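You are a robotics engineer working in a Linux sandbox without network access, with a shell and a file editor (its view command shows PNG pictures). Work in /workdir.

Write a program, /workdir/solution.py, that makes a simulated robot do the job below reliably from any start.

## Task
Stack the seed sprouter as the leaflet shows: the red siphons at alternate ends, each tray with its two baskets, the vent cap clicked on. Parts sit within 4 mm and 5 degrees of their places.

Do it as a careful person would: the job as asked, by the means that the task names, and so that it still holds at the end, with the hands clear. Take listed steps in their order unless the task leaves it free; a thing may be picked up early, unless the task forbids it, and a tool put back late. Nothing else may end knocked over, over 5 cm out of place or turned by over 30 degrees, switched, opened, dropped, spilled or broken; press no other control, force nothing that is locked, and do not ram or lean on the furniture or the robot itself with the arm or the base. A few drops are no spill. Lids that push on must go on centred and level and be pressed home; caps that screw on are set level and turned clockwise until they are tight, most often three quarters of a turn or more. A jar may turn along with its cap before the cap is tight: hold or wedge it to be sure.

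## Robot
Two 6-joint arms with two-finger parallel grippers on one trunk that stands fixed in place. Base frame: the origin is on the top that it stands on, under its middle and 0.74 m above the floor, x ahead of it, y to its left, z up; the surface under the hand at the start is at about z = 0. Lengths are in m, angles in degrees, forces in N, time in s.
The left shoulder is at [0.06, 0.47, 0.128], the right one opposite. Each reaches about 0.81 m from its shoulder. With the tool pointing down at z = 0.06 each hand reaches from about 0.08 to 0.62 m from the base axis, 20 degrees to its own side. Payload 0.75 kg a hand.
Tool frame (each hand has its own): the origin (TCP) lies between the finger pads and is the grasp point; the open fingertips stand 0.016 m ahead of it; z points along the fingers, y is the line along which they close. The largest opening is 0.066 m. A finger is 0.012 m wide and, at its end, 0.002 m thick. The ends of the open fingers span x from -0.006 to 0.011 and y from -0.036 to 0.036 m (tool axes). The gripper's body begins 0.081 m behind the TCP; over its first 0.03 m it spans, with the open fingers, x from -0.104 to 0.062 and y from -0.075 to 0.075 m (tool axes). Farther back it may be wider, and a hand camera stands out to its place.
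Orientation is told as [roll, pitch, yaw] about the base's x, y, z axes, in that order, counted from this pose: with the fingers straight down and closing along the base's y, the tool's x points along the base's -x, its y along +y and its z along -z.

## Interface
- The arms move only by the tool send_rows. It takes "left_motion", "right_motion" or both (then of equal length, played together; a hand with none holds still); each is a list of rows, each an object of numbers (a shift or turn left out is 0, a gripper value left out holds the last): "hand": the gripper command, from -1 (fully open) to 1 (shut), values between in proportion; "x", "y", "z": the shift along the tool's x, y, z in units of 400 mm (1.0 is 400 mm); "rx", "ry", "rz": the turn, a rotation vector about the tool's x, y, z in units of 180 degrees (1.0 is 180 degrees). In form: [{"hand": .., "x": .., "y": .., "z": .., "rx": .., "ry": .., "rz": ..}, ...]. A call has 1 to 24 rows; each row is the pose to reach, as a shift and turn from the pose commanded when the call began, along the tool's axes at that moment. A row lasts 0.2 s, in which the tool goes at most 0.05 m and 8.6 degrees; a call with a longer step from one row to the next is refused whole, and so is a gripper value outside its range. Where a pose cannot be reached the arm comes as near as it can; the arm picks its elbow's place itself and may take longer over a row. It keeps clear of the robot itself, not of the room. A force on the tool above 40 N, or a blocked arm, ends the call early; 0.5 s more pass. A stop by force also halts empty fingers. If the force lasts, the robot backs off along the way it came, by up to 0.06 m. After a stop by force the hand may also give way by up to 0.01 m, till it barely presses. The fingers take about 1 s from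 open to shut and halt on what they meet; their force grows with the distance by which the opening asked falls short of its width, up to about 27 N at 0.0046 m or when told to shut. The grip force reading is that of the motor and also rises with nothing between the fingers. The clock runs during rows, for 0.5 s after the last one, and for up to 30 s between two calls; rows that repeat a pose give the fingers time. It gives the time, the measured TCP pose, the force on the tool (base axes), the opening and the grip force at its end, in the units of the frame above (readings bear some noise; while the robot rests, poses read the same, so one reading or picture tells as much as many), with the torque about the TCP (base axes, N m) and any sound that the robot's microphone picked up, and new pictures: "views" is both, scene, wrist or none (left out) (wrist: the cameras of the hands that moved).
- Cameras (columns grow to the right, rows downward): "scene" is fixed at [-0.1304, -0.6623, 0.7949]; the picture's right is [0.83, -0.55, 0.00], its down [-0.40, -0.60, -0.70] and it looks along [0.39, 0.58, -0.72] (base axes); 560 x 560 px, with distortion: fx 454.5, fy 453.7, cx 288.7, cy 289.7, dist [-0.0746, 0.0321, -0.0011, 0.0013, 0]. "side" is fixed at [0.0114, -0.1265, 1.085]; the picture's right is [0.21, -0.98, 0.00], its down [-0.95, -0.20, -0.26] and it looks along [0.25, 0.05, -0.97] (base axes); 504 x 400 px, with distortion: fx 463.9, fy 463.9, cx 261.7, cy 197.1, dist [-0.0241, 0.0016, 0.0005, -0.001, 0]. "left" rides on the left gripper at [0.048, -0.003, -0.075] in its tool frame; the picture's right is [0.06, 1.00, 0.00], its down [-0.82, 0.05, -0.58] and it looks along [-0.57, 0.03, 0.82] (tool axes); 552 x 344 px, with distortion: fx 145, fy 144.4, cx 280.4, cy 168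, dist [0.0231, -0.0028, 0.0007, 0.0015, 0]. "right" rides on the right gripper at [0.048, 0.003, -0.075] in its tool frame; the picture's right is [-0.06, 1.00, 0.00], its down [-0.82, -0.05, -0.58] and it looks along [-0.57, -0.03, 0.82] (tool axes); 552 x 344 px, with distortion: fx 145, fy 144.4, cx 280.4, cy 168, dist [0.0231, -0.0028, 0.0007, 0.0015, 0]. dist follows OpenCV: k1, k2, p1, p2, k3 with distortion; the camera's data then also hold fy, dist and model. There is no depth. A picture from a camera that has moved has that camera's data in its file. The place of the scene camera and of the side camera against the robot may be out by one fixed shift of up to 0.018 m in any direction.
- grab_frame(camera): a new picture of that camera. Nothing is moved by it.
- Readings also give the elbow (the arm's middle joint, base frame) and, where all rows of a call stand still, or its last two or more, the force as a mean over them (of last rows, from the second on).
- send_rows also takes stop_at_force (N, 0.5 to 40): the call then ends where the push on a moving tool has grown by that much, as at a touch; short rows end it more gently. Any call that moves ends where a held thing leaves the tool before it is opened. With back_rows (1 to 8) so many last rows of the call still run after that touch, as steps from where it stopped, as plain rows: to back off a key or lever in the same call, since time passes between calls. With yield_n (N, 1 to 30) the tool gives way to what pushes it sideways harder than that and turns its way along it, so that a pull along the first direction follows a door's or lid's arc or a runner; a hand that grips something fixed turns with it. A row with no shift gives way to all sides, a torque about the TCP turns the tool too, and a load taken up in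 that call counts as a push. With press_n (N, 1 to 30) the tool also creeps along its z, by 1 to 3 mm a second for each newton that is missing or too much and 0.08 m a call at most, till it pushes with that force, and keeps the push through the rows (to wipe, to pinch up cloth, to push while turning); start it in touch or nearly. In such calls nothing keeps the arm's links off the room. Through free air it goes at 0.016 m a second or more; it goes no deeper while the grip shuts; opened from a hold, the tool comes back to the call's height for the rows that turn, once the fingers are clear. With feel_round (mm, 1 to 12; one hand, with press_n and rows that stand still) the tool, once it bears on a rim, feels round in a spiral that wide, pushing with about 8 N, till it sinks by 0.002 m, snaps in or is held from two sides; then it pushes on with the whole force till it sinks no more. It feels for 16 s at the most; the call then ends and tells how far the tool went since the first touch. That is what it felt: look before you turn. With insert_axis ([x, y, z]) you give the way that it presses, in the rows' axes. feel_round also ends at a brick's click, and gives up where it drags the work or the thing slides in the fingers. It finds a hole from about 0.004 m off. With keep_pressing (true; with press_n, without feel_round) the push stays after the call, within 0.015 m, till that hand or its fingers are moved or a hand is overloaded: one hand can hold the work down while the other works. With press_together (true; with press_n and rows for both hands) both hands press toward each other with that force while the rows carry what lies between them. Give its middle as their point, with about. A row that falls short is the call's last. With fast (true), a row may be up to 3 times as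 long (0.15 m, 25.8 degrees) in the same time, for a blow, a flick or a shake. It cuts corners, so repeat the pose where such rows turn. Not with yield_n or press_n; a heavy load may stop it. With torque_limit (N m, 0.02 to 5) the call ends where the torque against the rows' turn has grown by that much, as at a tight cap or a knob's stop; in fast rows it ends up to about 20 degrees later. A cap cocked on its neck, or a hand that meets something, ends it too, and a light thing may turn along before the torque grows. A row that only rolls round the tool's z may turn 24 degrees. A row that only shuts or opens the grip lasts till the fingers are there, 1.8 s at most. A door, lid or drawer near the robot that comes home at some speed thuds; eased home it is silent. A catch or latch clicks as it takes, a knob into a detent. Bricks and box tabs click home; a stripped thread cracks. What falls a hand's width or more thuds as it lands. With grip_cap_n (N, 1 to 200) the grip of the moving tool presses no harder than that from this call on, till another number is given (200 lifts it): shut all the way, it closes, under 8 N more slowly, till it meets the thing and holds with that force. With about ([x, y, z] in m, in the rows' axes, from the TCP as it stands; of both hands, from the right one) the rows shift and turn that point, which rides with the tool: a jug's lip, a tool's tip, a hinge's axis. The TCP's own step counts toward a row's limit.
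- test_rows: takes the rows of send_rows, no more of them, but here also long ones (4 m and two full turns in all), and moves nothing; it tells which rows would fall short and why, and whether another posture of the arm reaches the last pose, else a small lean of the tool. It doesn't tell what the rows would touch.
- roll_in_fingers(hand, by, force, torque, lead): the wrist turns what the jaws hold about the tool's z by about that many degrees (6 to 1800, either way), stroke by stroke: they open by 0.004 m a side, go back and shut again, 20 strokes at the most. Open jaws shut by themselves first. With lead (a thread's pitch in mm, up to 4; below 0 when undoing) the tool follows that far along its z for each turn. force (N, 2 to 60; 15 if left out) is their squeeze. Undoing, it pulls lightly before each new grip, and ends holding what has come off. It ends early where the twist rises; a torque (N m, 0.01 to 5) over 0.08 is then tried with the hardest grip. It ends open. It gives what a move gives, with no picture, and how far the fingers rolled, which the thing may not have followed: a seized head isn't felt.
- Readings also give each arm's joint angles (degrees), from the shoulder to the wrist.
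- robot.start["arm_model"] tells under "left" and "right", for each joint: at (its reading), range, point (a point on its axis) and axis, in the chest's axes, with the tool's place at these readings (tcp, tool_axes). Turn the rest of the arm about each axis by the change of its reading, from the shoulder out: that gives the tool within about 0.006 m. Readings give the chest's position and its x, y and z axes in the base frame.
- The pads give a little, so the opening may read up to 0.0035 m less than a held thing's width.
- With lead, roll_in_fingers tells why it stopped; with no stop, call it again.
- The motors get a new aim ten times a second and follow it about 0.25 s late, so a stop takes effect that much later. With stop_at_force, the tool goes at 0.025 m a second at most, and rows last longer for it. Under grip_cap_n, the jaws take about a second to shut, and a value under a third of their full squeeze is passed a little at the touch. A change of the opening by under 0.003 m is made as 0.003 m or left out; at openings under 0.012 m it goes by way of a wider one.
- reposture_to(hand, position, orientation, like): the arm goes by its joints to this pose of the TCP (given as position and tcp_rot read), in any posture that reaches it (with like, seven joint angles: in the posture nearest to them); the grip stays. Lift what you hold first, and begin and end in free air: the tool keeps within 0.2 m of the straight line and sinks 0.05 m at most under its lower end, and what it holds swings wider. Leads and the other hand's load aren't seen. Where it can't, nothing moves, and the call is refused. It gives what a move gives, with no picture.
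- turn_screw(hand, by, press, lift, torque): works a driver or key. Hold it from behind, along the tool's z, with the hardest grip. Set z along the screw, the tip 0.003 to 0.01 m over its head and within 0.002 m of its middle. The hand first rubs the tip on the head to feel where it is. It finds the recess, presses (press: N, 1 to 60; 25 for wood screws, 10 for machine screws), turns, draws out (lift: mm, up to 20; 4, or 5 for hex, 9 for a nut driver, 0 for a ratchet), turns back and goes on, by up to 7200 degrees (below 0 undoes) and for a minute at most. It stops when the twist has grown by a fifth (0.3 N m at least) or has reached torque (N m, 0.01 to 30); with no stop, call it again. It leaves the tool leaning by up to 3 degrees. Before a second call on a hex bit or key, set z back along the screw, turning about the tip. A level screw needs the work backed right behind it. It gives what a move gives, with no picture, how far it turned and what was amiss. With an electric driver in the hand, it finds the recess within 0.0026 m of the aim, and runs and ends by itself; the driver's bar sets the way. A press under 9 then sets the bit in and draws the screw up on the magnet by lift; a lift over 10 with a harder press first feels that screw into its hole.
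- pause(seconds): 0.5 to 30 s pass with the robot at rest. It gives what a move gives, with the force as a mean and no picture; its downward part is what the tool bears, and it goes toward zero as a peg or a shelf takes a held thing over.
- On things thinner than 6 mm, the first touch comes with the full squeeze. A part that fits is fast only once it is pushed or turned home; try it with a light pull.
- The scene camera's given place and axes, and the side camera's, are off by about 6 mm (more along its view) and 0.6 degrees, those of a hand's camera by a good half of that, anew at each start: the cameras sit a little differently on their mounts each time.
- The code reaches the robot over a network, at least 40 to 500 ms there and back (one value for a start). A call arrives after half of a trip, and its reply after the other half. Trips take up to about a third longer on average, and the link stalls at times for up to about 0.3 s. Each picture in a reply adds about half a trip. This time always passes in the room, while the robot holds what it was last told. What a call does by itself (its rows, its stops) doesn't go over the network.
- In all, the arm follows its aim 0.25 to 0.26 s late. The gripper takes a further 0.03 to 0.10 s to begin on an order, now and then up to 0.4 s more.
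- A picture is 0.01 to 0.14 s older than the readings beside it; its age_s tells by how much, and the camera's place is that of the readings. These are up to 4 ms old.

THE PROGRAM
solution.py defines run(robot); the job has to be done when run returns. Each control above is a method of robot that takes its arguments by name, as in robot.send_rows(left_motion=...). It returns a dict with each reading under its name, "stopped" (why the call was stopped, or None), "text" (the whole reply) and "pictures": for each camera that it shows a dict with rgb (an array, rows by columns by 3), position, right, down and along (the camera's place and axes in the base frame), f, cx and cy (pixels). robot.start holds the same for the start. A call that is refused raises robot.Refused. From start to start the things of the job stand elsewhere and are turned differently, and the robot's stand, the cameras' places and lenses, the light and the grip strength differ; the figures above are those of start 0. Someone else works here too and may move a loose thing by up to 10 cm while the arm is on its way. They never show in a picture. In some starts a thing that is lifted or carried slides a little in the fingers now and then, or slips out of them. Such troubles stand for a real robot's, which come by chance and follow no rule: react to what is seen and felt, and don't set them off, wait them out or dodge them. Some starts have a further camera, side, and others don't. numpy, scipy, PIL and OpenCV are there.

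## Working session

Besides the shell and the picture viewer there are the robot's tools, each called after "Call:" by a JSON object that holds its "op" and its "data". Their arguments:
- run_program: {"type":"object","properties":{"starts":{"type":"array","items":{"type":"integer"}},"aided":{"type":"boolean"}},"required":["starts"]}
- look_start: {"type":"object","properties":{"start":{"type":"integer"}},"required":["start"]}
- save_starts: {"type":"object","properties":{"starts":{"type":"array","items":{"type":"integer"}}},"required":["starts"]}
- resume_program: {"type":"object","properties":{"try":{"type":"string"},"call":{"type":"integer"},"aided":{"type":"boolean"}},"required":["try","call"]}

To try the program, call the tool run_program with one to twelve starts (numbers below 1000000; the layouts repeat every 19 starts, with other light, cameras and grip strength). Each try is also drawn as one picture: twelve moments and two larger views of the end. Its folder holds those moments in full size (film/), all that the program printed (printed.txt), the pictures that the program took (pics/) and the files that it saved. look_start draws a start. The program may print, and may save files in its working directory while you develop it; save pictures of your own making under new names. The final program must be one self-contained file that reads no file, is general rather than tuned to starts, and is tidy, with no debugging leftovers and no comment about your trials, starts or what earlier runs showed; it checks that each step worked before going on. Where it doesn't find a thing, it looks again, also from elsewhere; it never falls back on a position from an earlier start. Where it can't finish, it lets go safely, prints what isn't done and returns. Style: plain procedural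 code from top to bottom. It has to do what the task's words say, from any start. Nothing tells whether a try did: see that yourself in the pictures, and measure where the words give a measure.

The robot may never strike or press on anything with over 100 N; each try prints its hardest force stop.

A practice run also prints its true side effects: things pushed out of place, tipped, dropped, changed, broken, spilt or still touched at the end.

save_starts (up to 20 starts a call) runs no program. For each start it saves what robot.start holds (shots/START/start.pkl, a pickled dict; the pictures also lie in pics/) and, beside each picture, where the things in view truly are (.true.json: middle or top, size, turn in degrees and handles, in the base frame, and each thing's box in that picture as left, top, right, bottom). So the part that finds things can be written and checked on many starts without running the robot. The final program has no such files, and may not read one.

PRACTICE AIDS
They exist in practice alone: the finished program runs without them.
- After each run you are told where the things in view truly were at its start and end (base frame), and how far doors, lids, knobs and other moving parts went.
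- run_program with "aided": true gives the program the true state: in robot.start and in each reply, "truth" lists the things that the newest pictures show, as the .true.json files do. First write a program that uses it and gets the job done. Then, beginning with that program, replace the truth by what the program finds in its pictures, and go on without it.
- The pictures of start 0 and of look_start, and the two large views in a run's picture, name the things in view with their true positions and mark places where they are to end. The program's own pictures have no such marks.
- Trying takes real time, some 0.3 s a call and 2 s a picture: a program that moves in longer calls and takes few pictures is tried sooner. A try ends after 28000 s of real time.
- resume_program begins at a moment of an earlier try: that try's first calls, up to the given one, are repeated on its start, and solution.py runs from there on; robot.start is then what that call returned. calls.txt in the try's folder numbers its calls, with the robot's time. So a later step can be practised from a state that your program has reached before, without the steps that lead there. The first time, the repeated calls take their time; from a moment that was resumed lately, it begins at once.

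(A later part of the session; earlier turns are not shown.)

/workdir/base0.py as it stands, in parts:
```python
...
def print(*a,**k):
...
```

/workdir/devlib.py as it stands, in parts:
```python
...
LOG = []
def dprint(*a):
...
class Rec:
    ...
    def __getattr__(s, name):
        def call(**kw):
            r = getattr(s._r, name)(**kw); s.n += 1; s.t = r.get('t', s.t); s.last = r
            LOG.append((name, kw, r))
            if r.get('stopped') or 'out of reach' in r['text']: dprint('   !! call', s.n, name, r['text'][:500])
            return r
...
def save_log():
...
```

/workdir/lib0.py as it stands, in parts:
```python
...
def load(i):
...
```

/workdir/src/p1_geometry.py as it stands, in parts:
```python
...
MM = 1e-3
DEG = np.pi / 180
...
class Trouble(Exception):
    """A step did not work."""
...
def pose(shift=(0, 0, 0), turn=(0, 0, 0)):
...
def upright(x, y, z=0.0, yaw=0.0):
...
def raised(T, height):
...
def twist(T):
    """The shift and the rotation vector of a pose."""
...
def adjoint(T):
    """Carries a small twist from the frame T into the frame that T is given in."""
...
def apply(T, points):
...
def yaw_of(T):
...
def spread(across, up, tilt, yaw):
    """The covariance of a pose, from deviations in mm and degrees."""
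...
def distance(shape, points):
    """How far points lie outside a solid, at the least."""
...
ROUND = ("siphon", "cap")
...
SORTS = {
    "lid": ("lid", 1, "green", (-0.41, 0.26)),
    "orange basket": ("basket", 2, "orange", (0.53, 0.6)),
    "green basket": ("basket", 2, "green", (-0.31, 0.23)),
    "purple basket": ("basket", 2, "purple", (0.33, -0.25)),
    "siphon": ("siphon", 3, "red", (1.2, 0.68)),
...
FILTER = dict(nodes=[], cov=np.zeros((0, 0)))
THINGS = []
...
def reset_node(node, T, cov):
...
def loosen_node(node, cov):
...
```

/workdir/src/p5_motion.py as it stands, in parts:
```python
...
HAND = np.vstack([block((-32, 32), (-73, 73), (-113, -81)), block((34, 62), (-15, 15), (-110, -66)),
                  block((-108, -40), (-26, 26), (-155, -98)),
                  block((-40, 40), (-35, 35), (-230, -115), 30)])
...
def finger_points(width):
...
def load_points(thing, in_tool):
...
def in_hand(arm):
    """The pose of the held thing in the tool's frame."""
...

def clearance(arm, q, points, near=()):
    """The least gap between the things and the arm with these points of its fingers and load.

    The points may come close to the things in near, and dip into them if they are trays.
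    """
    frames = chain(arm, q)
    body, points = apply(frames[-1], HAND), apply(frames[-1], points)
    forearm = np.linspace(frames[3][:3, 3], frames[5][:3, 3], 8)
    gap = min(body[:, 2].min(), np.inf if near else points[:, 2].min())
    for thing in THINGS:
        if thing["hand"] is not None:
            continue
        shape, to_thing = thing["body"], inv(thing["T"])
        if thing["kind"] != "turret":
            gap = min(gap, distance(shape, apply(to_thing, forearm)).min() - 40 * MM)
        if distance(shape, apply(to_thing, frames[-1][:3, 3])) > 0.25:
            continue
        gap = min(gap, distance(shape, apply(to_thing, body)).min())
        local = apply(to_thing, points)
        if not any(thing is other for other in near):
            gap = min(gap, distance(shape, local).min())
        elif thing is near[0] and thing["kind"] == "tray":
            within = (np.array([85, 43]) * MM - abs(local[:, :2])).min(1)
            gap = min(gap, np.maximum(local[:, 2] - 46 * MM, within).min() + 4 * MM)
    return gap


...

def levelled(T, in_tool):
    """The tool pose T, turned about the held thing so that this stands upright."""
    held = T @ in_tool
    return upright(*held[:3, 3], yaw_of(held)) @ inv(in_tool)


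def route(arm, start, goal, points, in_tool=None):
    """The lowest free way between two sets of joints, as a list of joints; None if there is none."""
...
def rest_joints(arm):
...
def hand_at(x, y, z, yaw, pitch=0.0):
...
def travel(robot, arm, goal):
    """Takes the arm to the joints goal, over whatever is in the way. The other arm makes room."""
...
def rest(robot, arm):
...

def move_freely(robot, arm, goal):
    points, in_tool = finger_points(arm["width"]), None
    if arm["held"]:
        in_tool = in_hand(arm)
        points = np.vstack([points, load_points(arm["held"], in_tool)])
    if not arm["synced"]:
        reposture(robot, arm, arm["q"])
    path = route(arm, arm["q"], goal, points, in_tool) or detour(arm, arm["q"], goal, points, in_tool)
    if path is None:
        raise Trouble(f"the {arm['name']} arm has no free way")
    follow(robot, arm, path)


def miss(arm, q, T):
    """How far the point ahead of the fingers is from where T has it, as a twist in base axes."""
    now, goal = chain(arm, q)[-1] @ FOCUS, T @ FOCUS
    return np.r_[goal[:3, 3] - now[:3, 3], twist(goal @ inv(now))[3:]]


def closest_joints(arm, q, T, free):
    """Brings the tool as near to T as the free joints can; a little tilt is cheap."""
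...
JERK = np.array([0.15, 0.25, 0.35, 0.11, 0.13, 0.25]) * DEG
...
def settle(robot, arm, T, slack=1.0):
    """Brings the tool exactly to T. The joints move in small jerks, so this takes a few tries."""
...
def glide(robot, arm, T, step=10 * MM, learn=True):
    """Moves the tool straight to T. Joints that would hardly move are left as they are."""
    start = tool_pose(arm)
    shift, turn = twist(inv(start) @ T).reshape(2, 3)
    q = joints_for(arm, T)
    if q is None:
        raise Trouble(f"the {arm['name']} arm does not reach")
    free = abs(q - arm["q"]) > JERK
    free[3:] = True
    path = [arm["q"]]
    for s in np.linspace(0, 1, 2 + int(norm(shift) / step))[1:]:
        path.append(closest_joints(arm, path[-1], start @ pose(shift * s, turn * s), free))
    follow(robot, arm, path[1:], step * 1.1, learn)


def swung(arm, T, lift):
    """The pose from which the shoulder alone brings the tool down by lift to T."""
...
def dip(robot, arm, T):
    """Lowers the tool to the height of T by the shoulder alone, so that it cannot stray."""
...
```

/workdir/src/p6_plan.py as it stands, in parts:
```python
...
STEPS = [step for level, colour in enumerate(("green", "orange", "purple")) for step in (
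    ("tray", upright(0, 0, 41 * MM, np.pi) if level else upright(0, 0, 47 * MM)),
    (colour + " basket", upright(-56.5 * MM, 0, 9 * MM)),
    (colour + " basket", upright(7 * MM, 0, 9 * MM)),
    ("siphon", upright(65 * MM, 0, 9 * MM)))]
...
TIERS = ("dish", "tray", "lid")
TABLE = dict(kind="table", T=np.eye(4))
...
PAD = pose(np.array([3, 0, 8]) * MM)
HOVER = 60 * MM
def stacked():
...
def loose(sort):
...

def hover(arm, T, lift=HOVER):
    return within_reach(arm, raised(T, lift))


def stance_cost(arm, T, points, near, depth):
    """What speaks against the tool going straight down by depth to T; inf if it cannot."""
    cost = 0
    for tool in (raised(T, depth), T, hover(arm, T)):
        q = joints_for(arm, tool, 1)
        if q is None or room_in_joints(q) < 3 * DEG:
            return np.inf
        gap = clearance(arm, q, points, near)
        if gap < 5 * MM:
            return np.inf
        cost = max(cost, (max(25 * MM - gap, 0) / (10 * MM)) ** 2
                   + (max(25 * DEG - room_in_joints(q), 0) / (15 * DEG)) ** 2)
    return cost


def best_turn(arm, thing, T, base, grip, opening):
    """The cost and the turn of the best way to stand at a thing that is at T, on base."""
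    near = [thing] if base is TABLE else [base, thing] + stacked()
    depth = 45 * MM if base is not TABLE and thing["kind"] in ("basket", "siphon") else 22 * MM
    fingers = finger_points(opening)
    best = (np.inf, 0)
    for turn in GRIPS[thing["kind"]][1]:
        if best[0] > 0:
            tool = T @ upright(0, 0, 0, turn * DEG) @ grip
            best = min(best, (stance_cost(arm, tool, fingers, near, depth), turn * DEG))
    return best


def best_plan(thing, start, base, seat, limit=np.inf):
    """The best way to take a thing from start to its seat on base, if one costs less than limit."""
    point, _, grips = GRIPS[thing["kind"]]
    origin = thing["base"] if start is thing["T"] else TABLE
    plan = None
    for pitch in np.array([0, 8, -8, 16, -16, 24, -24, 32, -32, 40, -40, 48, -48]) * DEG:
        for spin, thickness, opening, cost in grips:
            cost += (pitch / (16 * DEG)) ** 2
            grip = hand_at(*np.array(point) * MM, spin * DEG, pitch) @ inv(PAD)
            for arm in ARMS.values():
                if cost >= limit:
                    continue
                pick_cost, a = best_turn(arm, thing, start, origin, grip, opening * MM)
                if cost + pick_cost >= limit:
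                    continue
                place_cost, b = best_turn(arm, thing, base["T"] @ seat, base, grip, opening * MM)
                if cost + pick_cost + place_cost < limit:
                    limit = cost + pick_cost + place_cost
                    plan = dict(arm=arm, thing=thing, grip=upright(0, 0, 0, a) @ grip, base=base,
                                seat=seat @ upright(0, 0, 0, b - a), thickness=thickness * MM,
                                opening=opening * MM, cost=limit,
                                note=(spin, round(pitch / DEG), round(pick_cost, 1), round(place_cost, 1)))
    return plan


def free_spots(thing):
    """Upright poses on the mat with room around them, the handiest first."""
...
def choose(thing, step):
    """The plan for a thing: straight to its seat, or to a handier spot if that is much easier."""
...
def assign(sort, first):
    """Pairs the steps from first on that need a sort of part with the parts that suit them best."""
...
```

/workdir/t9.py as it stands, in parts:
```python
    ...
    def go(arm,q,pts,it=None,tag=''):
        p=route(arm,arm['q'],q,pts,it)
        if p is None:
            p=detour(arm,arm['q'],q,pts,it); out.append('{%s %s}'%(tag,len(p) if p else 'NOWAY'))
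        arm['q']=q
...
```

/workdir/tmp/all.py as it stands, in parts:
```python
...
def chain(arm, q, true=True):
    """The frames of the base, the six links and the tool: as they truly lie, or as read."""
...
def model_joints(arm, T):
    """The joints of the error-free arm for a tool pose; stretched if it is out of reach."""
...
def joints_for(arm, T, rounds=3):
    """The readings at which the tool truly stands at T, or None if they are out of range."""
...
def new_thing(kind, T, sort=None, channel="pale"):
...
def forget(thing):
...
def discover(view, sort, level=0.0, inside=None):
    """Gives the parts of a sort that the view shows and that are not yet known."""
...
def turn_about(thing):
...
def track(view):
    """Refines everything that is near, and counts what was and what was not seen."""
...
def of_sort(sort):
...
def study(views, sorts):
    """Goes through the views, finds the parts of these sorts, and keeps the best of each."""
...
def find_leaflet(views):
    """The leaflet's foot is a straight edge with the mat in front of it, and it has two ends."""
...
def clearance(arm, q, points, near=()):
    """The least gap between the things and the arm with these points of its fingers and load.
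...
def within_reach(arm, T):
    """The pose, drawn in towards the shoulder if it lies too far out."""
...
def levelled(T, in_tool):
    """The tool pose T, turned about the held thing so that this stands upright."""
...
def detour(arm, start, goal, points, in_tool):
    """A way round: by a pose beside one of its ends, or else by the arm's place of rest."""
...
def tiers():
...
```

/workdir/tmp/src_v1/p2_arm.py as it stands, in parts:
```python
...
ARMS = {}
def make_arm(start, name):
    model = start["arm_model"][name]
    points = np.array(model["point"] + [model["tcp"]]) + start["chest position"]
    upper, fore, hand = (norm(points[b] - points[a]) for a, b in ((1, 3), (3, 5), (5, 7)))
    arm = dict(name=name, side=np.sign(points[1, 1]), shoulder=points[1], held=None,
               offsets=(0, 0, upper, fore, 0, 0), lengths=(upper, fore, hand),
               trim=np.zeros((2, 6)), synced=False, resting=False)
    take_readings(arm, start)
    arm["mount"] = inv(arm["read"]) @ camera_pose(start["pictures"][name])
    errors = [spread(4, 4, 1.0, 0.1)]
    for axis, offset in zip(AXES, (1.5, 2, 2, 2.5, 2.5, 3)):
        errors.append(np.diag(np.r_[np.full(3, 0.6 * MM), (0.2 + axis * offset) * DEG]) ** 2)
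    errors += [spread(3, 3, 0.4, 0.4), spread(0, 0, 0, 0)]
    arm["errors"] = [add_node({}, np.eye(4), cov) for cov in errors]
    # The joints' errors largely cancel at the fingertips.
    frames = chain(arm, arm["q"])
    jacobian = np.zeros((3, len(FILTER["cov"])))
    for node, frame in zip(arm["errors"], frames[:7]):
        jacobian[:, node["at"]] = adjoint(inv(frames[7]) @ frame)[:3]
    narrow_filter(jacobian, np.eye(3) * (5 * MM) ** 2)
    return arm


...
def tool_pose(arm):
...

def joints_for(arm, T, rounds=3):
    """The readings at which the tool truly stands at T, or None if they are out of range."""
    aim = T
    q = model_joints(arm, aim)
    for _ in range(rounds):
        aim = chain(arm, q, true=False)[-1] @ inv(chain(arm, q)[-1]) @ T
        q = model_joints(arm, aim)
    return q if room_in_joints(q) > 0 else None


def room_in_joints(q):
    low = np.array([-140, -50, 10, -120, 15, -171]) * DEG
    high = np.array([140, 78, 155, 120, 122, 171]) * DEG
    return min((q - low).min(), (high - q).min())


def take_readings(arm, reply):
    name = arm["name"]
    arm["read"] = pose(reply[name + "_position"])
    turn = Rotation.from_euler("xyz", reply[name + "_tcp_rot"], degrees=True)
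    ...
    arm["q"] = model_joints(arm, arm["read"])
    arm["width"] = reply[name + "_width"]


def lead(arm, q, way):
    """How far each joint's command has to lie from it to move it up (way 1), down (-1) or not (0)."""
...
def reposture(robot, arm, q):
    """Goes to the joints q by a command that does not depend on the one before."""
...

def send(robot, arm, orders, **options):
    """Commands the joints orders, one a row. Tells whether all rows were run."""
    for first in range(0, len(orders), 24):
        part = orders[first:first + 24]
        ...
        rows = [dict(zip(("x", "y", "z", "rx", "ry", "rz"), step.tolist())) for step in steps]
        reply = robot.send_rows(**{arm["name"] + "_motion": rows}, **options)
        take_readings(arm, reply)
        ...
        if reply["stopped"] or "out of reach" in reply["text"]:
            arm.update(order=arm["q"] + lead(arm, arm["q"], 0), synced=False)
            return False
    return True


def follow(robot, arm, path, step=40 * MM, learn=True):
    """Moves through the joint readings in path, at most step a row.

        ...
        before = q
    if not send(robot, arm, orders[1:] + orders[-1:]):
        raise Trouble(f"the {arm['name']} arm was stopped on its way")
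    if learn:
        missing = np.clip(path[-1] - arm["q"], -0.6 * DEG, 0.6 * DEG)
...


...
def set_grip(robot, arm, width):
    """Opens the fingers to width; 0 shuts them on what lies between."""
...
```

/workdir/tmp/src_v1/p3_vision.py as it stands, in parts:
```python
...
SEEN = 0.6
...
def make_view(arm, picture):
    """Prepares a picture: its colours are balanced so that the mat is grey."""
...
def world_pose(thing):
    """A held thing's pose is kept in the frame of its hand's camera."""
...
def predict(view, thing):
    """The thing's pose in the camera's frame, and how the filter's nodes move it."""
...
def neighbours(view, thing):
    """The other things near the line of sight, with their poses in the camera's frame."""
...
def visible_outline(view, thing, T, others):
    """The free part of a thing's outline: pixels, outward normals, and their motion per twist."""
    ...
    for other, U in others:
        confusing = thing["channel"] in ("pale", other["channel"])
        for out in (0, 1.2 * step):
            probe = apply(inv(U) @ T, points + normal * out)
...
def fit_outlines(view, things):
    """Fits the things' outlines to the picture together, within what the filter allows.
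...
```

```bash
cd /workdir && export OMP_NUM_THREADS=1 && kill -- -$(cat /tmp/bash_jobs.1000/375173437e13/pid) 2>/dev/null; python - <<'E'
s=open('t9.py').read()
s=s.replace("            p=detour(","""            st_,gl=arm['q'],q; tl=[chain(arm,x)[-1] for x in np.linspace(st_,gl,8)]
            print(tag,arm['name'],len(tiers()),'q',np.degrees(st_).round(),np.degrees(gl).round(),'xyz',tl[0][:3,3],tl[-1][:3,3],'gaps',clearance(arm,st_,pts),clearance(arm,gl,pts))
            for h in (0.2,0.26,0.3,0.34):
                row=[]
                for T in tl:
                    if it is not None: T=levelled(T,it)
                    T=within_reach(arm,raised(T,max(h-T[2,3],0))); x=joints_for(arm,T,2)
                    row.append('J'+str(np.degrees(model_joints(arm,T)).round().astype(int).tolist()).replace(' ','') if x is None else '%d'%(1000*clearance(arm,x,pts)))
                print('   ',h,*row)
            p=detour(""")
open('t9b.py','w').write(s)
E
(python t9b.py 0 > tmp/o1.txt 2>&1 & python -m cProfile -s tottime t9b.py 17 > tmp/o2.txt 2>&1; wait); cat tmp/o1.txt; head -45 tmp/o2.txt | cut -c1-250
```

```text
pick left 4 q [-14. -26. 109.   0.  97.   6.] [-84.  16. 102.  12.  48. 140.] xyz [0.22 0.43 0.24] [0.13 0.08 0.08] gaps 0.10149071181354138 0.016687608413938217
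    0.2 101 119 121 120 110 66 28 36
    0.26 106 130 153 161 125 84 69 69
    0.3 115 142 164 192 138 111 108 109
    0.34 153 155 181 199 151 147 148 129
place left 4 q [-84.  16. 102.  12.  48. 140.] [ -70.   51.   20.   -9.   95. -146.] xyz [0.13 0.08 0.08] [ 0.23 -0.07  0.22] gaps 0.016687608413938217 0.023500000000000174
    0.2 38 24 12 0 0 0 8 23
    0.26 60 59 60 J[-79,47,20,7,128,24] J[-74,47,20,-7,128,-22] 60 60 60
    0.3 100 71 J[-84,43,20,17,125,67] J[-79,43,20,8,132,25] J[-74,43,20,-7,132,-23] J[-69,43,20,-17,124,-70] 100 100
    0.34 129 82 J[-84,38,20,18,130,69] J[-79,38,20,8,137,26] J[-74,38,20,-8,137,-24] J[-69,38,20,-18,129,-72] 140 140
0 t91 [ 0.23 -0.02] EARLY:sip[0.13 0.03]->[0.1  0.12]l(0,0,(0.9),(0.0)) t42 {pick 27} {place NOWAY}
place right 4 q [  7.  12. 107.  16.  53. 117.] [  71.   45.   30.  -15.   98. -117.] xyz [ 0.41 -0.38  0.09] [0.28 0.02 0.23] gaps 0.06000000000000012 0.023500000000000035
    0.2 122 109 62 62 78 5 5 23
    0.26 149 137 90 J[34,47,20,6,128,19] J[45,47,20,-5,128,-18] J[56,47,20,-14,123,-54] 55 55
    0.3 168 156 J[22,42,20,15,127,58] J[34,43,20,6,133,20] J[45,43,20,-6,133,-19] J[56,43,20,-15,128,-55] 95 95
    0.34 187 174 J[22,38,20,16,132,60] J[34,38,20,7,138,21] J[45,38,20,-6,138,-19] J[56,38,20,-16,132,-57] J[64,38,20,-19,124,-91] 135
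pick left 5 q [-14. -26. 109.  -0.  97.   6.] [-82.  55.  41.  -9.  98. 148.] xyz [0.22 0.43 0.24] [ 0.1  -0.03  0.08] gaps 0.10183008242561434 0.02653928815563618
    0.2 101 141 163 93 24 -4 33 72
    0.26 106 143 167 99 65 50 J[-73,47,20,-9,124,123] J[-82,47,20,-11,126,142]
    0.3 115 155 180 112 105 J[-63,38,26,-7,125,104] J[-73,42,20,-9,129,122] J[-82,43,20,-11,131,141]
    0.34 153 165 186 146 J[-53,27,36,-6,125,84] J[-63,37,20,-8,132,102] J[-73,37,20,-10,134,121] J[-82,38,20,-12,136,140]
place left 5 q [-82.  55.  41.  -9.  98. 148.] [-58.  35.  40. -13.  96.  54.] xyz [ 0.1  -0.03  0.08] [0.28 0.02 0.26] gaps 0.02803865547260434 0.04299999999999993
    0.2 68 63 49 37 6 0 17 42
    0.26 J[-82,47,20,-11,126,142] J[-78,47,20,-13,124,129] 73 63 58 46 41 42
    0.3 J[-82,43,20,-11,131,141] J[-78,43,20,-14,128,128] J[-74,43,20,-16,125,114] 103 97 84 81 81
    0.34 J[-82,38,20,-12,136,140] J[-78,38,20,-15,133,126] J[-74,38,20,-18,130,113] J[-70,38,20,-19,127,100] J[-67,38,20,-19,123,87] 129 122 121
17 t118 [0.28 0.02] t41 pur:r(0,24,0,(1.8)) {place 44} {pick 36} {place 25}
         41940646 function calls (41923661 primitive calls) in 118.320 seconds

   Ordered by: internal time

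   ncalls  tottime  percall  cumtime  percall filename:lineno(function)
  1767471   22.931    0.000   40.993    0.000 all.py:141(distance)
  3180229   19.409    0.000   19.409    0.000 {method 'reduce' of 'numpy.ufunc' objects}
  1882128   12.257    0.000   12.257    0.000 all.py:52(apply)
  1080432    9.537    0.000    9.537    0.000 {Rodrigues}
   107120    7.543    0.000   22.616    0.000 all.py:292(chain)
   630544    6.193    0.000   13.282    0.000 _linalg.py:557(inv)
    28178    5.462    0.000   83.870    0.003 all.py:894(clearance)
  1080432    4.788    0.000   19.574    0.000 all.py:26(pose)
    71521    3.492    0.000    9.330    0.000 all.py:305(model_joints)
  1119716    3.238    0.000    4.577    0.000 _twodim_base_impl.py:176(eye)
  1319382    1.241    0.000    1.241    0.000 {built-in method numpy.array}
  1774742    1.230    0.000   18.089    0.000 {method 'max' of 'numpy.ndarray' objects}
    32175    1.022    0.000    1.984    0.000 function_base.py:26(linspace)
   630818    1.013    0.000    2.068    0.000 _linalg.py:207(_commonType)
  1119756    0.962    0.000    0.962    0.000 {built-in method numpy.zeros}
  1372206    0.900    0.000    4.615    0.000 {method 'min' of 'numpy.ndarray' objects}
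  1774756    0.767    0.000   16.859    0.000 _methods.py:41(_amax)
   143042    0.763    0.000    0.763    0.000 _methods.py:98(_clip)
   630834    0.696    0.000    1.620    0.000 _ufunc_config.py:448(__enter__)
    72207    0.659    0.000    1.470    0.000 all.py:328(room_in_joints)
   630550    0.594    0.000    0.947    0.000 _linalg.py:182(_makearray)
  1372220    0.569    0.000    3.715    0.000 _methods.py:45(_amin)
    20355    0.558    0.000    1.229    0.000 all.py:921(within_reach)
    32833    0.548    0.000   28.181    0.001 all.py:318(joints_for)
```

```bash
cd /workdir && export OMP_NUM_THREADS=1 && python - <<'E'
p='/workdir/src/p5_motion.py'; s=open(p).read()
a=s.index("def clearance("); b=s.index("def levelled(")
s=s[:a]+'''def things_near(points, margin):
    """The standing things that may lie within margin of the points."""
    things = [thing for thing in THINGS if thing["hand"] is None]
    middles = np.array([thing["T"][:3, :3] @ thing["body"]["middle"] + thing["T"][:3, 3] for thing in things])
    beyond = np.maximum(np.maximum(points.min(0) - middles, middles - points.max(0)), 0)
    return [thing for thing, far in zip(things, norm(beyond, axis=1)) if far < thing["radius"] + margin]


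def gap_to(thing, points):
    return distance(thing["body"], apply(inv(thing["T"]), points)).min()


def clearance(arm, q, points, near=()):
    """The least gap, up to 30 mm, between the things and the arm with these points of its fingers and load.

    The points may come close to the things in near, and dip into the first of them if it is a tray.
    """
    frames = chain(arm, q)
    body, points = apply(frames[-1], HAND), apply(frames[-1], points)
    forearm = np.linspace(frames[3][:3, 3], frames[5][:3, 3], 8)
    gaps = [30 * MM, body[:, 2].min(), points[:, 2].min() + 25 * MM * bool(near)]
    gaps += [gap_to(thing, forearm) - 40 * MM for thing in things_near(forearm, 70 * MM) if thing["kind"] != "turret"]
    gaps += [gap_to(thing, body) for thing in things_near(body, 30 * MM)]
    gaps += [gap_to(thing, points) for thing in things_near(points, 30 * MM)
             if not any(thing is other for other in near)]
    if near and near[0]["kind"] == "tray":
        local = apply(inv(near[0]["T"]), points)
        within = (np.array([85, 43]) * MM - abs(local[:, :2])).min(1)
        gaps.append(np.maximum(local[:, 2] - 46 * MM, within).min() + 4 * MM)
    return min(gaps)


def within_reach(arm, T):
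    """The pose, drawn in towards the shoulder if it is too far out for the elbow or the wrist."""
    inward = (arm["shoulder"] - T[:3, 3] + arm["lengths"][2] * T[:3, 2]) * (1, 1, 0)
    for _ in range(50):
        q = model_joints(arm, T)
        if q[2] > 20 * DEG and q[4] < 115 * DEG:
            break
        T = pose(inward * 4 * MM / norm(inward)) @ T
    return T


'''+s[b:]
open(p,'w').write(s)
E
(timeout 560 python t9.py 0 2 4 6 8 10 12 14 16 18 > tmp/o1.txt 2>&1 &  timeout 560 python t9.py 1 3 5 7 9 11 13 15 17 > tmp/o2.txt 2>&1; wait); cat tmp/o1.txt tmp/o2.txt
```

```text
0 t65 [ 0.23 -0.02] EARLY:sip[0.13 0.03]->[0.1  0.12]l(0,0,(0.9),(0.0)) t34 {pick 27} {place 44}
2 t56 [ 0.32 -0.01] t21
4 t46 [ 0.26 -0.01] t18 ora:l(0,-8,(0.2),(2.8))
6 t75 [ 0.36 -0.04] EARLY:ora[ 0.48 -0.08]->[ 0.22 -0.3 ]r(90,-8,(0.1),0) t27 gre:l(90,-40,(2.4),(2.7))
8 t54 [ 0.34 -0.02] t23 ora:l(0,32,(0.6),(2.4)) ora:r(0,-8,(2.1),(1.6)) {place 19}
10 t56 [0.27 0.03] t21 ora:r(0,-8,(0.4),(1.6)) pur:r(0,24,0,(1.8)) {pick 39} {place 22}
12 t57 [ 0.34 -0.01] t23 gre:l(90,48,(2.8),(2.8)) pur:r(0,-16,0,(1.8)) {pick 21} {place 21}
14 t60 [ 0.27 -0.08] t22 {place 31} {pick 28} {place 21}
16 t50 [0.31 0.02] t18 ora:r(0,0,(1.6),(1.1)) {place 21} pur:r(0,24,0,(1.8)) {pick 24} {place 43}
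1 t88 [0.29 0.06] t36 pur:r(0,32,(0.0),(2.4)) {pick 40} {place 24}
3 t73 [ 0.33 -0.03] t26 pur:r(0,16,0,(1.8)) {pick 40} {place 40}
5 t64 [ 0.33 -0.03] t28 ora:l(0,40,(2.0),(3.9)) {pick 25} {place 24}
7 t55 [ 0.35 -0.02] t21 ora:l(0,24,(2.2),(1.8)) pur:r(0,16,0,(2.1))
9 t54 [ 0.33 -0.03] t23 gre:l(0,32,(0.9),(2.4)) {pick 19} {place 21}
11 t53 [ 0.27 -0.03] t22 ora:r(0,16,(1.4),(1.8)) {pick 26} {place 29}
13 t47 [0.31 0.02] EARLY:ora[0.43 0.02]->[0.43 0.27]l(90,-8,(0.2),(0.0)) t20 pur:r(0,-24,0,(1.8))
15 t51 [ 0.31 -0.03] t21
17 t53 [0.28 0.02] t23 pur:r(0,24,0,(1.8))
```

```bash
cd /workdir && python - <<'E'
def sub(p,*pairs):
    s=open(p).read()
    for a,b in pairs:
        assert s.count(a)==1,(p,a,s.count(a))
        s=s.replace(a,b)
    open(p,'w').write(s)
sub('src/p2_arm.py',
('''def joints_for(arm, T, rounds=3):
    """The readings at which the tool truly stands at T, or None if they are out of range."""
''','''def true_joints(arm, T, rounds):
    """The readings at which the tool truly stands at T."""
'''),
('''        q = model_joints(arm, aim)
    return q if room_in_joints(q) > 0 else None
''','''        q = model_joints(arm, aim)
    return q


def joints_for(arm, T, rounds=3):
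    q = true_joints(arm, T, rounds)
    return q if room_in_joints(q) > 0 else None


def reach(arm, T):
    q = joints_for(arm, T)
    if q is None:
        raise Trouble(f"the {arm['name']} arm does not reach")
    return q
'''),
("low = np.array([-140, -50, 10, -120, 15, -171])","low = np.array([-140, -50, 14, -120, 15, -171])"),
('''    arm["width"] = reply[name + "_width"]
''','''    arm["width"], arm["push"] = reply[name + "_width"], reply[name + "_force"][2]
    arm["snapped"] |= "snap" in str(reply.get("heard"))
'''),
("trim=np.zeros((2, 6)), synced=False, resting=False)","trim=np.zeros((2, 6)), synced=False, resting=False, snapped=False, plan=None)"),
('''            arm.update(order=arm["q"] + lead(arm, arm["q"], 0), synced=False)
            return False
    return True
''','''            arm.update(order=arm["q"], synced=False)
            raise Trouble(f"the {arm['name']} arm was stopped on its way")
'''),
('''def send(robot, arm, orders, **options):
    """Commands the joints orders, one a row. Tells whether all rows were run."""''','''def send(robot, arm, orders):
    """Commands the joints orders, one a row."""'''),
("reply = robot.send_rows(**{arm[\"name\"] + \"_motion\": rows}, **options)","reply = robot.send_rows(**{arm[\"name\"] + \"_motion\": rows})"),
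('''    if not send(robot, arm, orders[1:] + orders[-1:]):
        raise Trouble(f"the {arm['name']} arm was stopped on its way")
''','''    send(robot, arm, orders[1:] + orders[-1:])
'''),
)
sub('src/p3_vision.py',
('''        confusing = thing["channel"] in ("pale", other["channel"])
''','''        confusing = thing["channel"] in ("pale", other["channel"]) and thing["kind"] != "cap"
'''))
sub('src/p5_motion.py',
('''        q = model_joints(arm, T)
        if q[2] > 20 * DEG and q[4] < 115 * DEG:
            break
        T = pose(inward * 4 * MM / norm(inward)) @ T
''','''        q = true_joints(arm, T, 1)
        if q[2] > 17 * DEG and q[4] < 119 * DEG:
            break
        T = pose(inward * 5 * MM / norm(inward)) @ T
'''),
("    for _ in range(50):\n        q = true_joints","    for _ in range(40):\n        q = true_joints"),
('''    q = joints_for(arm, T)
    if q is None:
        raise Trouble(f"the {arm['name']} arm does not reach")
    free = abs(q - arm["q"]) > JERK
''','''    free = abs(reach(arm, within_reach(arm, T)) - arm["q"]) > JERK
'''),
("path.append(closest_joints(arm, path[-1], start @ pose(shift * s, turn * s), free))","path.append(closest_joints(arm, path[-1], within_reach(arm, start @ pose(shift * s, turn * s)), free))"),
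('''def move_freely(robot, arm, goal):
    points, in_tool = finger_points(arm["width"]), None
    if arm["held"]:
        in_tool = in_hand(arm)
        points = np.vstack([points, load_points(arm["held"], in_tool)])
''','''def carried_points(arm):
    """Points of the fingers and of what they hold, in the tool's frame."""
    load = [load_points(arm["held"], in_hand(arm))] if arm["held"] else []
    return np.vstack([finger_points(arm["width"])] + load)


def move_freely(robot, arm, goal):
    points, in_tool = carried_points(arm), in_hand(arm) if arm["held"] else None
'''))
s=open('src/p5_motion.py').read().rstrip('\n')+'''


def press_home(robot, arm):
    """Pushes down by the shoulder, harder and harder until a catch snaps, and eases off again."""
    light = arm["order"]
    while not arm["snapped"] and arm["push"] < 24 and arm["order"][1] < light[1] + 7 * DEG:
        send(robot, arm, [arm["order"] + np.eye(6)[1] * 0.6 * DEG] * 2)
    send(robot, arm, list(np.linspace(arm["order"], light, 5)))


'''
open('src/p5_motion.py','w').write(s)
sub('src/p6_plan.py',
("room_in_joints(q) < 3 * DEG","room_in_joints(q) < 5 * DEG"),
('''def hover(arm, T, lift=HOVER):
    return within_reach(arm, raised(T, lift))
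''','''def hover(arm, T):
    return within_reach(arm, raised(T, HOVER))


def is_inside(thing, base):
    return base["kind"] == "tray" and thing["kind"] not in TIERS


def depth_of(thing, base):
    """How far the fingers have to go straight down to a thing that is on base."""
    return 45 * MM if is_inside(thing, base) else 22 * MM
'''),
('''    depth = 45 * MM if base is not TABLE and thing["kind"] in ("basket", "siphon") else 22 * MM
    fingers = finger_points(opening)
''','''    fingers, depth = finger_points(opening), depth_of(thing, base)
'''),
("opening=opening * MM, cost=limit,","opening=opening * MM, cost=limit, nudge=np.zeros(3),"),
)
E
cat > src/p7_look.py <<'E'
# ---------------------------------------------------------------- looking around

# Places of the left hand from which the table is surveyed: x, y, z, yaw and pitch.
SURVEY = [(0.33, 0.30, 0.21, 0, 25), (0.33, 0.10, 0.21, 15, 25), (0.34, 0.10, 0.20, 0, -5),
          (0.30, 0.12, 0.17, -40, 5), (0.27, 0.16, 0.17, -90, 5), (0.14, 0.17, 0.21, -130, 0),
          (0.17, 0.20, 0.23, -60, -10), (0.15, 0.20, 0.23, 0, 0), (0.26, 0.20, 0.19, 70, 0)]
LAST_SEEN = {}


def take_view(robot, arm):
    return make_view(arm, robot.grab_frame(camera=arm["name"])["pictures"][arm["name"]])


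def survey(robot):
    """Maps the table from both hands, which also calibrates the arms."""
    views = []
    for arm in ARMS.values():
        reposture(robot, arm, rest_joints(arm))
    for arm in ARMS.values():
        for x, y, z, yaw, pitch in SURVEY:
            T = hand_at(x, arm["side"] * y, z, arm["side"] * yaw * DEG, pitch * DEG)
            follow(robot, arm, [reach(arm, T)])
            views.append(take_view(robot, arm))
        follow(robot, arm, [rest_joints(arm)])
        arm["resting"] = True
    study(views, [sort for sort in SORTS if SORTS[sort][2] != "pale"])
    find_leaflet(views)
    FILTER["cov"] *= 2
    study(views, list(SORTS))
    THINGS.extend([new_thing("foot", np.eye(4)), new_thing("pole", np.eye(4))])
    THINGS.extend(new_thing("turret", upright(*arm["shoulder"][:2])) for arm in ARMS.values())


def look(robot, arm):
    view = take_view(robot, arm)
    if arm["held"]:
        allow_for_slide(view, arm["held"])
    track(view)
    return view


def allow_for_slide(view, held):
    """Lets the filter move the held thing between the pads if the picture shows that it has slid."""
    loosen_node(held, spread(0.1, 0.1, 0.1, 0.1))
    steady = FILTER["cov"].copy()
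    at_pads = adjoint(inv(in_hand(view["arm"])) @ PAD)
    slide = np.diag([3 * MM, 0.3 * MM, 3 * MM, 0.7 * DEG, 5 * DEG, 0.7 * DEG]) ** 2
    loosen_node(held, at_pads @ slide @ at_pads.T)
    for fit in fit_outlines(view, [held])[0]:
        moved = (fit["motion"][:, :6] @ fit["shift"][:6])[fit["clear"]]
        if fit["support"] > SEEN and np.sqrt(np.mean(moved ** 2)) > 1:
            return
    FILTER["cov"] = steady


def in_sight(thing):
    return bool(thing["fit"]) and thing["fit"]["support"] > SEEN


def is_gone(thing):
    return bool(thing["fit"]) and thing["fit"]["support"] < 0.4


def lose(thing):
    LAST_SEEN[thing["sort"]] = world_pose(thing)[:3, 3] * (1, 1, 0)
    forget(thing)


def loosen_stack(across, yaw):
    """The stack may have slid on the mat as a whole."""
    motion = np.zeros((len(FILTER["cov"]), 6))
    for thing in stacked():
        motion[thing["at"]] = adjoint(inv(thing["T"]) @ tiers()[0]["T"])
    FILTER["cov"] += motion @ spread(across, 0, 0, yaw) @ motion.T


def lookouts(place):
    """Arms and joints from which a place on the table can be seen."""
    for turn in (0, 60, -60):
        for arm in sorted(ARMS.values(), key=lambda arm: norm(place - arm["shoulder"])):
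            bearing = np.arctan2(*(place - arm["shoulder"])[1::-1]) + turn * DEG
            for height in (0.12, 0.18, 0.24):
                T = within_reach(arm, upright(*place, bearing) @ hand_at(-0.08, 0, height, 0, 12 * DEG))
                q = joints_for(arm, T)
                if (q is not None and norm(T[:2, 3] - place[:2]) < 0.25
                        and clearance(arm, q, carried_points(arm)) > 25 * MM):
                    yield arm, q
                    break


def search(robot, sort, count):
    """Looks from more places until so many loose parts of a sort are known."""
    known = [thing["T"][:3, 3] for thing in loose(sort)] + [0.3 * X]
    near = LAST_SEEN.get(sort, known[0])
    places = np.mgrid[0.1:0.62:0.17, -0.4:0.41:0.2, 0:1].reshape(3, -1).T
    for k, place in enumerate([near] + sorted(places, key=lambda place: norm(place - near))):
        for _, (arm, q) in zip(range(1 if k else 4), lookouts(place)):
            if len(loose(sort)) >= count:
                return
            if way_to(arm, q):
                travel(robot, arm, q)
                view = look(robot, arm)
                if discover(view, sort):
                    track(view)


E
cat > src/p8_task.py <<'E'
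# ---------------------------------------------------------------- taking and setting down

# How far a thing is over its seat when it first meets the part that takes it.
MOUTH = {"tray": 6 * MM, "lid": 6 * MM, "basket": 37 * MM, "siphon": 15 * MM, "cap": 19 * MM}


def confirm(robot, arm, thing):
    """Looks whether a thing is still where it is thought to be."""
    before = thing["T"]
    loosen_node(thing, spread(1.5, 0, 0, 1.5))
    view = look(robot, arm)
    if is_gone(thing):
        lose(thing)
        if discover(view, thing["sort"]):
            track(view)
        raise Trouble(f"the {thing['sort']} is not where it was")
    if before[:3, 0] @ thing["T"][:3, 0] < 0:
        raise Trouble(f"the {thing['sort']} lies the other way round")


def is_holding(arm):
    return -4 * MM < arm["width"] - arm["plan"]["thickness"] < 2 * MM


def rise(robot, arm):
    glide(robot, arm, raised(tool_pose(arm), HOVER), 15 * MM)


def pick(robot, plan):
    arm, thing, grip = plan["arm"], plan["thing"], plan["grip"]
    depth = depth_of(thing, thing["base"])
    arm["plan"] = plan
    set_grip(robot, arm, plan["opening"])
    travel(robot, arm, reach(arm, hover(arm, thing["T"] @ grip)))
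    confirm(robot, arm, thing)
    glide(robot, arm, raised(thing["T"] @ grip, depth))
    confirm(robot, arm, thing)
    settle(robot, arm, raised(thing["T"] @ grip, depth), 2.5)
    glide(robot, arm, thing["T"] @ grip)
    settle(robot, arm, thing["T"] @ grip, 1.5)
    set_grip(robot, arm, 0)
    if not is_holding(arm):
        raise Trouble(f"the fingers did not close on the {thing['sort']}")
    in_tool = inv(tool_pose(arm)) @ thing["T"]
    in_tool = pose(-Y * (in_tool @ grip)[1, 3]) @ in_tool
    reset_node(thing, inv(arm["mount"] @ arm["errors"][7]["T"]) @ in_tool, spread(1, 0.7, 0.6, 1.2))
    thing["hand"], arm["held"] = arm, thing
    look(robot, arm)
    rise(robot, arm)
    thing.update(base=TABLE, inside=None)
    loosen_node(thing, spread(0.3, 0.3, 0.5, 0.3))
    look(robot, arm)
    if not is_holding(arm):
        raise Trouble(f"the {thing['sort']} has slipped")


def target(plan, lift):
    """The tool pose at which the held thing is by lift over its seat."""
    seat = plan["base"]["T"] @ plan["seat"] @ pose(plan["nudge"])
    return raised(seat @ inv(in_hand(plan["arm"])), lift)


def misfit(plan):
    """The pose of a thing in the frame of its seat."""
    return inv(plan["base"]["T"] @ plan["seat"]) @ world_pose(plan["thing"])


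def is_seated(plan):
    T, kind = misfit(plan), plan["thing"]["kind"]
    corners = plan["thing"]["body"]["corners"] * (1, 1, 0)
    high = apply(T, corners)[:, 2].max()
    return high < (3.5 if kind in TIERS else 5.5) * MM and norm(T[:2, 3]) < 4 * MM


def lower(robot, plan, mouth):
    """Brings the held thing to the mouth of its seat and down, unless it is caught there."""
    arm = plan["arm"]
    glide(robot, arm, target(plan, mouth + 5 * MM))
    look(robot, arm)
    settle(robot, arm, swung(arm, target(plan, mouth - 2 * MM), 7 * MM))
    dip(robot, arm, target(plan, max(mouth - 10 * MM, -4 * MM)))
    if mouth > 10 * MM and misfit(plan)[2, 3] < mouth - 6 * MM:
        if plan["thing"]["kind"] == "cap":
            glide(robot, arm, swung(arm, target(plan, 0), 4 * MM), 5 * MM)
            dip(robot, arm, target(plan, -3 * MM))
            press_home(robot, arm)
        else:
            glide(robot, arm, target(plan, -4 * MM), 5 * MM, learn=False)
    look(robot, arm)


def place(robot, plan):
    arm, thing, base = plan["arm"], plan["thing"], plan["base"]
    aside = pose(-X * 30 * MM * (thing["kind"] in TIERS and base is not TABLE))
    travel(robot, arm, reach(arm, hover(arm, target(plan, 0) @ aside)))
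    if base is TABLE:
        look(robot, arm)
        lower(robot, plan, 0)
    else:
        loosen_stack(0.7, 0.4)
        look(robot, arm)
        if is_gone(base):
            raise Trouble("the stack is not where it was")
        for attempt in range(5):
            arm["snapped"] = False
            lower(robot, plan, MOUTH[thing["kind"]])
            if arm["snapped"] if thing["kind"] == "cap" else is_seated(plan):
                break
            lean = misfit(plan)[:3, 2] * (1, 1, 0)
            if thing["kind"] in ROUND or norm(lean) < 1 * DEG:
                plan["nudge"] = upright(0, 0, 0, 2.4 * attempt)[:3, 0] * 1.5 * MM
            else:
                plan["nudge"] += lean / norm(lean) * 1.2 * MM
            glide(robot, arm, raised(tool_pose(arm), MOUTH[thing["kind"]] + 8 * MM - misfit(plan)[2, 3]))
            loosen_stack(1, 0.6)
            look(robot, arm)
        else:
            raise Trouble(f"the {thing['sort']} does not go home")
    let_go(robot, plan)
    rise(robot, arm)
    arm["plan"] = None
    if base is not TABLE:
        thing["placed"] = True
        loosen_stack(1, 0.6)
        look(robot, arm)
        thing["placed"] = thing["kind"] == "cap" or is_seated(plan)


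def let_go(robot, plan):
    arm, thing, base = plan["arm"], plan["thing"], plan["base"]
    T = world_pose(thing)
    if base is TABLE:
        reset_node(thing, upright(*T[:2, 3], 0, yaw_of(T)), spread(2, 0.05, 0.02, 2))
    else:
        reset_node(thing, T, spread(1.2, 1.5, 1.2, 1.2))
    thing.update(hand=None, base=base, inside=base if is_inside(thing, base) else None)
    arm["held"] = None
    set_grip(robot, arm, plan["thickness"] + 12 * MM)


def park(robot, plan):
    """Sets the held thing down on a free spot."""
    arm, thing = plan["arm"], plan["thing"]
    for spot in free_spots(thing):
        cost, turn = best_turn(arm, thing, spot, TABLE, plan["grip"], plan["opening"])
        if cost < 3:
            place(robot, dict(plan, base=TABLE, seat=spot @ upright(0, 0, 0, turn), nudge=np.zeros(3)))
            return
    raise Trouble(f"there is no room for the {thing['sort']}")


def recover(robot):
    """After a trouble: lifts the hand clear, and sets down what it still holds."""
    for arm in ARMS.values():
        plan = arm["plan"]
        if plan is None:
            continue
        take_readings(arm, robot.pause(seconds=1))
        if arm["held"] and not is_holding(arm):
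            lose(arm["held"])
            arm["held"] = None
        if not arm["held"]:
            set_grip(robot, arm, plan["opening"])
        if clearance(arm, arm["q"], carried_points(arm)) < 15 * MM:
            rise(robot, arm)
        if arm["held"]:
            park(robot, plan)
        arm["plan"] = None


# ---------------------------------------------------------------- the job

def find_dish(robot):
    search(robot, "dish", 1)
    if not of_sort("dish"):
        raise Trouble("the dish is not to be seen")
    dish = of_sort("dish")[0]
    dish["placed"] = True
    if dish["T"][1, 0] > 0:
        turn_about(dish)


def clear_the_way(robot):
    """Moves those parts aside that would be hard to get at once the stack has grown."""
    for sort in SORTS:
        for step, thing in assign(sort, 0):
            plan = choose(thing, step)
            if plan and plan["base"] is TABLE:
                try:
                    recover(robot)
                    pick(robot, plan)
                    place(robot, plan)
                except (Trouble, robot.Refused) as trouble:
                    print(f"{trouble}; going on")


def do_step(robot, step):
    sort = STEPS[step][0]
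    recover(robot)
    search(robot, sort, 1)
    if not loose(sort):
        raise Trouble(f"no {sort} is to be seen")
    astray = [thing for thing in loose(sort) if thing["base"] is not TABLE]
    thing = astray[0] if astray else assign(sort, step)[0][1]
    plan = choose(thing, step)
    if plan is None:
        lose(thing)
        raise Trouble(f"there is no way to the {sort}")
    pick(robot, plan)
    place(robot, plan)
    if thing["placed"] and sort in TIERS:
        for covered in [other for other in THINGS if other.get("inside") is plan["base"]]:
            forget(covered)
    return thing["placed"]


def stack_up(robot):
    """Gives the steps that are not done."""
    for step in range(len(STEPS)):
        for _ in range(8):
            try:
                if do_step(robot, step):
                    break
            except (Trouble, robot.Refused) as trouble:
                print(f"{trouble}; trying again")
        else:
            return STEPS[step:]
    return []


def run(robot):
    for name in ("left", "right"):
        ARMS[name] = make_arm(robot.start, name)
    left_over = STEPS
    try:
        survey(robot)
        find_dish(robot)
        for sort in SORTS:
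            search(robot, sort, SORTS[sort][1] - (sort == "dish"))
        clear_the_way(robot)
        left_over = stack_up(robot)
    except (Trouble, robot.Refused) as trouble:
        print(trouble)
    for _ in range(3):
        try:
            recover(robot)
            for arm in ARMS.values():
                rest(robot, arm)
            break
        except (Trouble, robot.Refused) as trouble:
            print(trouble)
    print("Not stacked: " + ", ".join(sort for sort, _ in left_over) if left_over else "The sprouter is stacked.")
E
rm src/p7_task.py
python - <<'E'
p='/workdir/src/p5_motion.py'; s=open(p).read()
a=s.index("def move_freely("); b=s.index("def miss(")
s=s[:a]+'''def way_to(arm, goal):
    points, in_tool = carried_points(arm), in_hand(arm) if arm["held"] else None
    return route(arm, arm["q"], goal, points, in_tool) or detour(arm, arm["q"], goal, points, in_tool)


def move_freely(robot, arm, goal):
    if not arm["synced"]:
        reposture(robot, arm, arm["q"])
    path = way_to(arm, goal)
    if path is None:
        raise Trouble(f"the {arm['name']} arm has no free way")
    follow(robot, arm, path)


'''+s[b:]
open(p,'w').write(s)
E
cat > dev1.py <<'E'

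import traceback
ROB=[None]
NAMES={'sprouter dish':'dish','sprouter tray':'tray','sprouter lid':'lid','green seed basket':'green basket','orange seed basket':'orange basket','purple seed basket':'purple basket','siphon cap':'siphon','vent cap':'vent cap','sprouter leaflet':'leaflet'}
def f6(t): return '[%5.1f %5.1f %5.1f |%5.1f %5.1f %5.1f]'%tuple(np.r_[t[:3]*1e3,t[3:]/DEG])
def wrapf(name,after=None,before=None):
    f=globals()[name]
    def w(*a,**k):
        if before: before(*a,**k)
        r=f(*a,**k)
        if after: after(r,*a,**k)
        return r
    globals()[name]=w
def print(*a):
    dprint('PRINT',ROB[0].n,*a); builtins.print(*a)
CUR={}; REC=[]
def rel():
    return 'rel'+f6(twist(misfit(CUR['place']))) if 'place' in CUR else ''
def sup(t): return '-' if not t or not t.get('fit') else '%.2f/%.2f'%(t['fit']['support'],t['fit']['share'])
def trt(th):
    T=world_pose(th); c=[t for t in ROB[0].last.get('truth',[]) if NAMES.get(t['name'])==th['sort']]
    return min(c,key=lambda t:norm(np.array(t['centre'])-apply(T,th['body']['middle']))) if c else None
def tr(th):
    t=trt(th)
    return 'TRUE %s yaw %s tilt %s z %s'%(t['centre'][:2],t['yaw'],t['tilt'],t['foot_top_z']) if t else ''
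def overlay(view,sc=2):
    im=cv2.resize(view['lens']['rgb'][...,::-1],None,fx=sc,fy=sc,interpolation=cv2.INTER_CUBIC)
    for t in THINGS:
        if not t['shape'] or t['hand'] not in (None,view['arm']): continue
        T=predict(view,t)[0]
        if T[2,3]<0.02 or norm(T[:3,3])>0.45: continue
        uv=visible_outline(view,t,T,neighbours(view,t))[0]
        for u in uv:
            x,y=np.round((u+0.5)*sc-0.5).astype(int); im[y,x]=(255,0,0) if t['hand'] else (0,255,255) if t['channel']!='pale' else (0,0,255)
        if len(uv) and t.get('fit'): cv2.putText(im,'%.2f'%t['fit']['support'],tuple((uv.mean(0)*sc).astype(int).tolist()),0,0.4,(255,0,255))
    cv2.putText(im,str(ROB[0].n),(5,15),0,0.5,(0,255,0))
    return im[:280*sc]
def b_look(robot,arm): CUR['held0']=arm['held']['T'].copy() if arm['held'] else None; CUR['slid']=False
def a_look(r,robot,arm):
    cv2.imwrite('ov_%03d.jpg'%robot.n,overlay(r),[cv2.IMWRITE_JPEG_QUALITY,92])
    th=CUR.get('thing')
    if th is None: dprint('   look',robot.n); return
    base=CUR['place']['base'] if 'place' in CUR else None
    dprint('   look',robot.n,'thing',sup(th),'base',sup(base),rel(),('SLID' if CUR['slid'] else 'd')+f6(twist(inv(CUR['held0'])@arm['held']['T'])) if arm['held'] else '',tr(th))
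    REC.append(dict(n=robot.n,sort=th['sort'],held=bool(arm['held']),sup=th['fit'] and th['fit']['support'],bsup=base and base.get('fit') and base['fit']['support'],rel=twist(misfit(CUR['place'])) if base else None,true=trt(th),btrue=trt(base) if base and base is not TABLE else None,slid=CUR['slid'],T=world_pose(th),B=base and base['T'],seat=base and CUR['place']['seat']))
wrapf('look',a_look,b_look)
def a_slide(r,view,held): CUR['slid']=np.trace(FILTER['cov'][held['at'],held['at']][3:,3:])>(4.5*DEG)**2 and held['kind'] not in ROUND or np.trace(FILTER['cov'][held['at'],held['at']][:3,:3])>(4*MM)**2
wrapf('allow_for_slide',a_slide)
def b_pick(robot,plan):
    CUR.clear(); CUR.update(thing=plan['thing'],plan=plan); dprint('PICK',plan['thing']['sort'],plan['thing']['T'][:3,3].round(3).tolist(),plan['arm']['name'],str(plan['note']).replace('np.float64',''),'call',robot.n,'t',robot.t)
wrapf('pick',None,b_pick)
def b_place(robot,plan): CUR['place']=plan; dprint('  PLACE on',plan['base']['kind'],'call',robot.n)
wrapf('place',lambda r,robot,plan:dprint('  DONE',plan['thing']['sort'],plan['thing']['placed']),b_place)
wrapf('lower',None,lambda robot,plan,m:dprint('  LOWER nudge',plan['nudge']*1e3))
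def b_settle(robot,arm,T,*a): CUR['n']=robot.n; CUR['m']=miss(arm,arm['q'],T)
wrapf('settle',lambda r,robot,arm,T,*a:robot.n>CUR['n'] and dprint('   settle',robot.n-CUR['n'],f6(CUR['m']),'->',f6(miss(arm,arm['q'],T))),b_settle)
wrapf('dip',lambda r,robot,arm,T,*a,**k:dprint('   dip',robot.n,rel(),'F',robot.last.get(arm['name']+'_force')))
wrapf('press_home',lambda r,robot,arm:dprint('   pressed',robot.n,arm['snapped'],rel(),[(x[2].get(arm['name']+'_force'),x[2].get('heard')) for x in LOG[CUR['n']:]]),lambda robot,arm:CUR.update(n=robot.n))
wrapf('set_grip',lambda r,robot,arm,w:w==0 and dprint('   grip %.1f'%(arm['width']*1e3)))
wrapf('survey',lambda r,robot:dprint('SURVEY',[(t['sort'] or t['kind'],t['seen'],t['missed']) for t in THINGS]))
wrapf('discover',lambda r,view,sort,*a:r and ROB[0].n>42 and dprint('   FOUND',sort,[t['T'][:3,3].round(3).tolist() for t in r]))
wrapf('detour',lambda r,*a:dprint('   detour',r and len(r)))
_run=run
def run(robot):
    robot=ROB[0]=Rec(robot)
    try: _run(robot)
    except Exception: dprint('CRASH',traceback.format_exc())
    dprint('END t',robot.t,'calls',robot.n,'cpu',time.process_time())
    save_log(); pickle.dump(REC,open('rec.pkl','wb'))
E
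sed -i "s/            if r.get('stopped') or 'out of reach' in r\['text'\]: dprint('   !! call', s.n, name, r\['text'\]\[:500\])/            if r.get('stopped') or r.get('heard') or 'out of reach' in r['text']: dprint('   !! call', s.n, name, [l for l in r['text'].split('\\\\n') if not l.startswith(('left_','right_','chest','t:','left j','right j'))])/" devlib.py; grep -n '!!' devlib.py; ./build.sh dev1.py
```

```text
17:            if r.get('stopped') or r.get('heard') or 'out of reach' in r['text']: dprint('   !! call', s.n, name, [l for l in r['text'].split('\n') if not l.startswith(('left_','right_','chest','t:','left j','right j'))])
```

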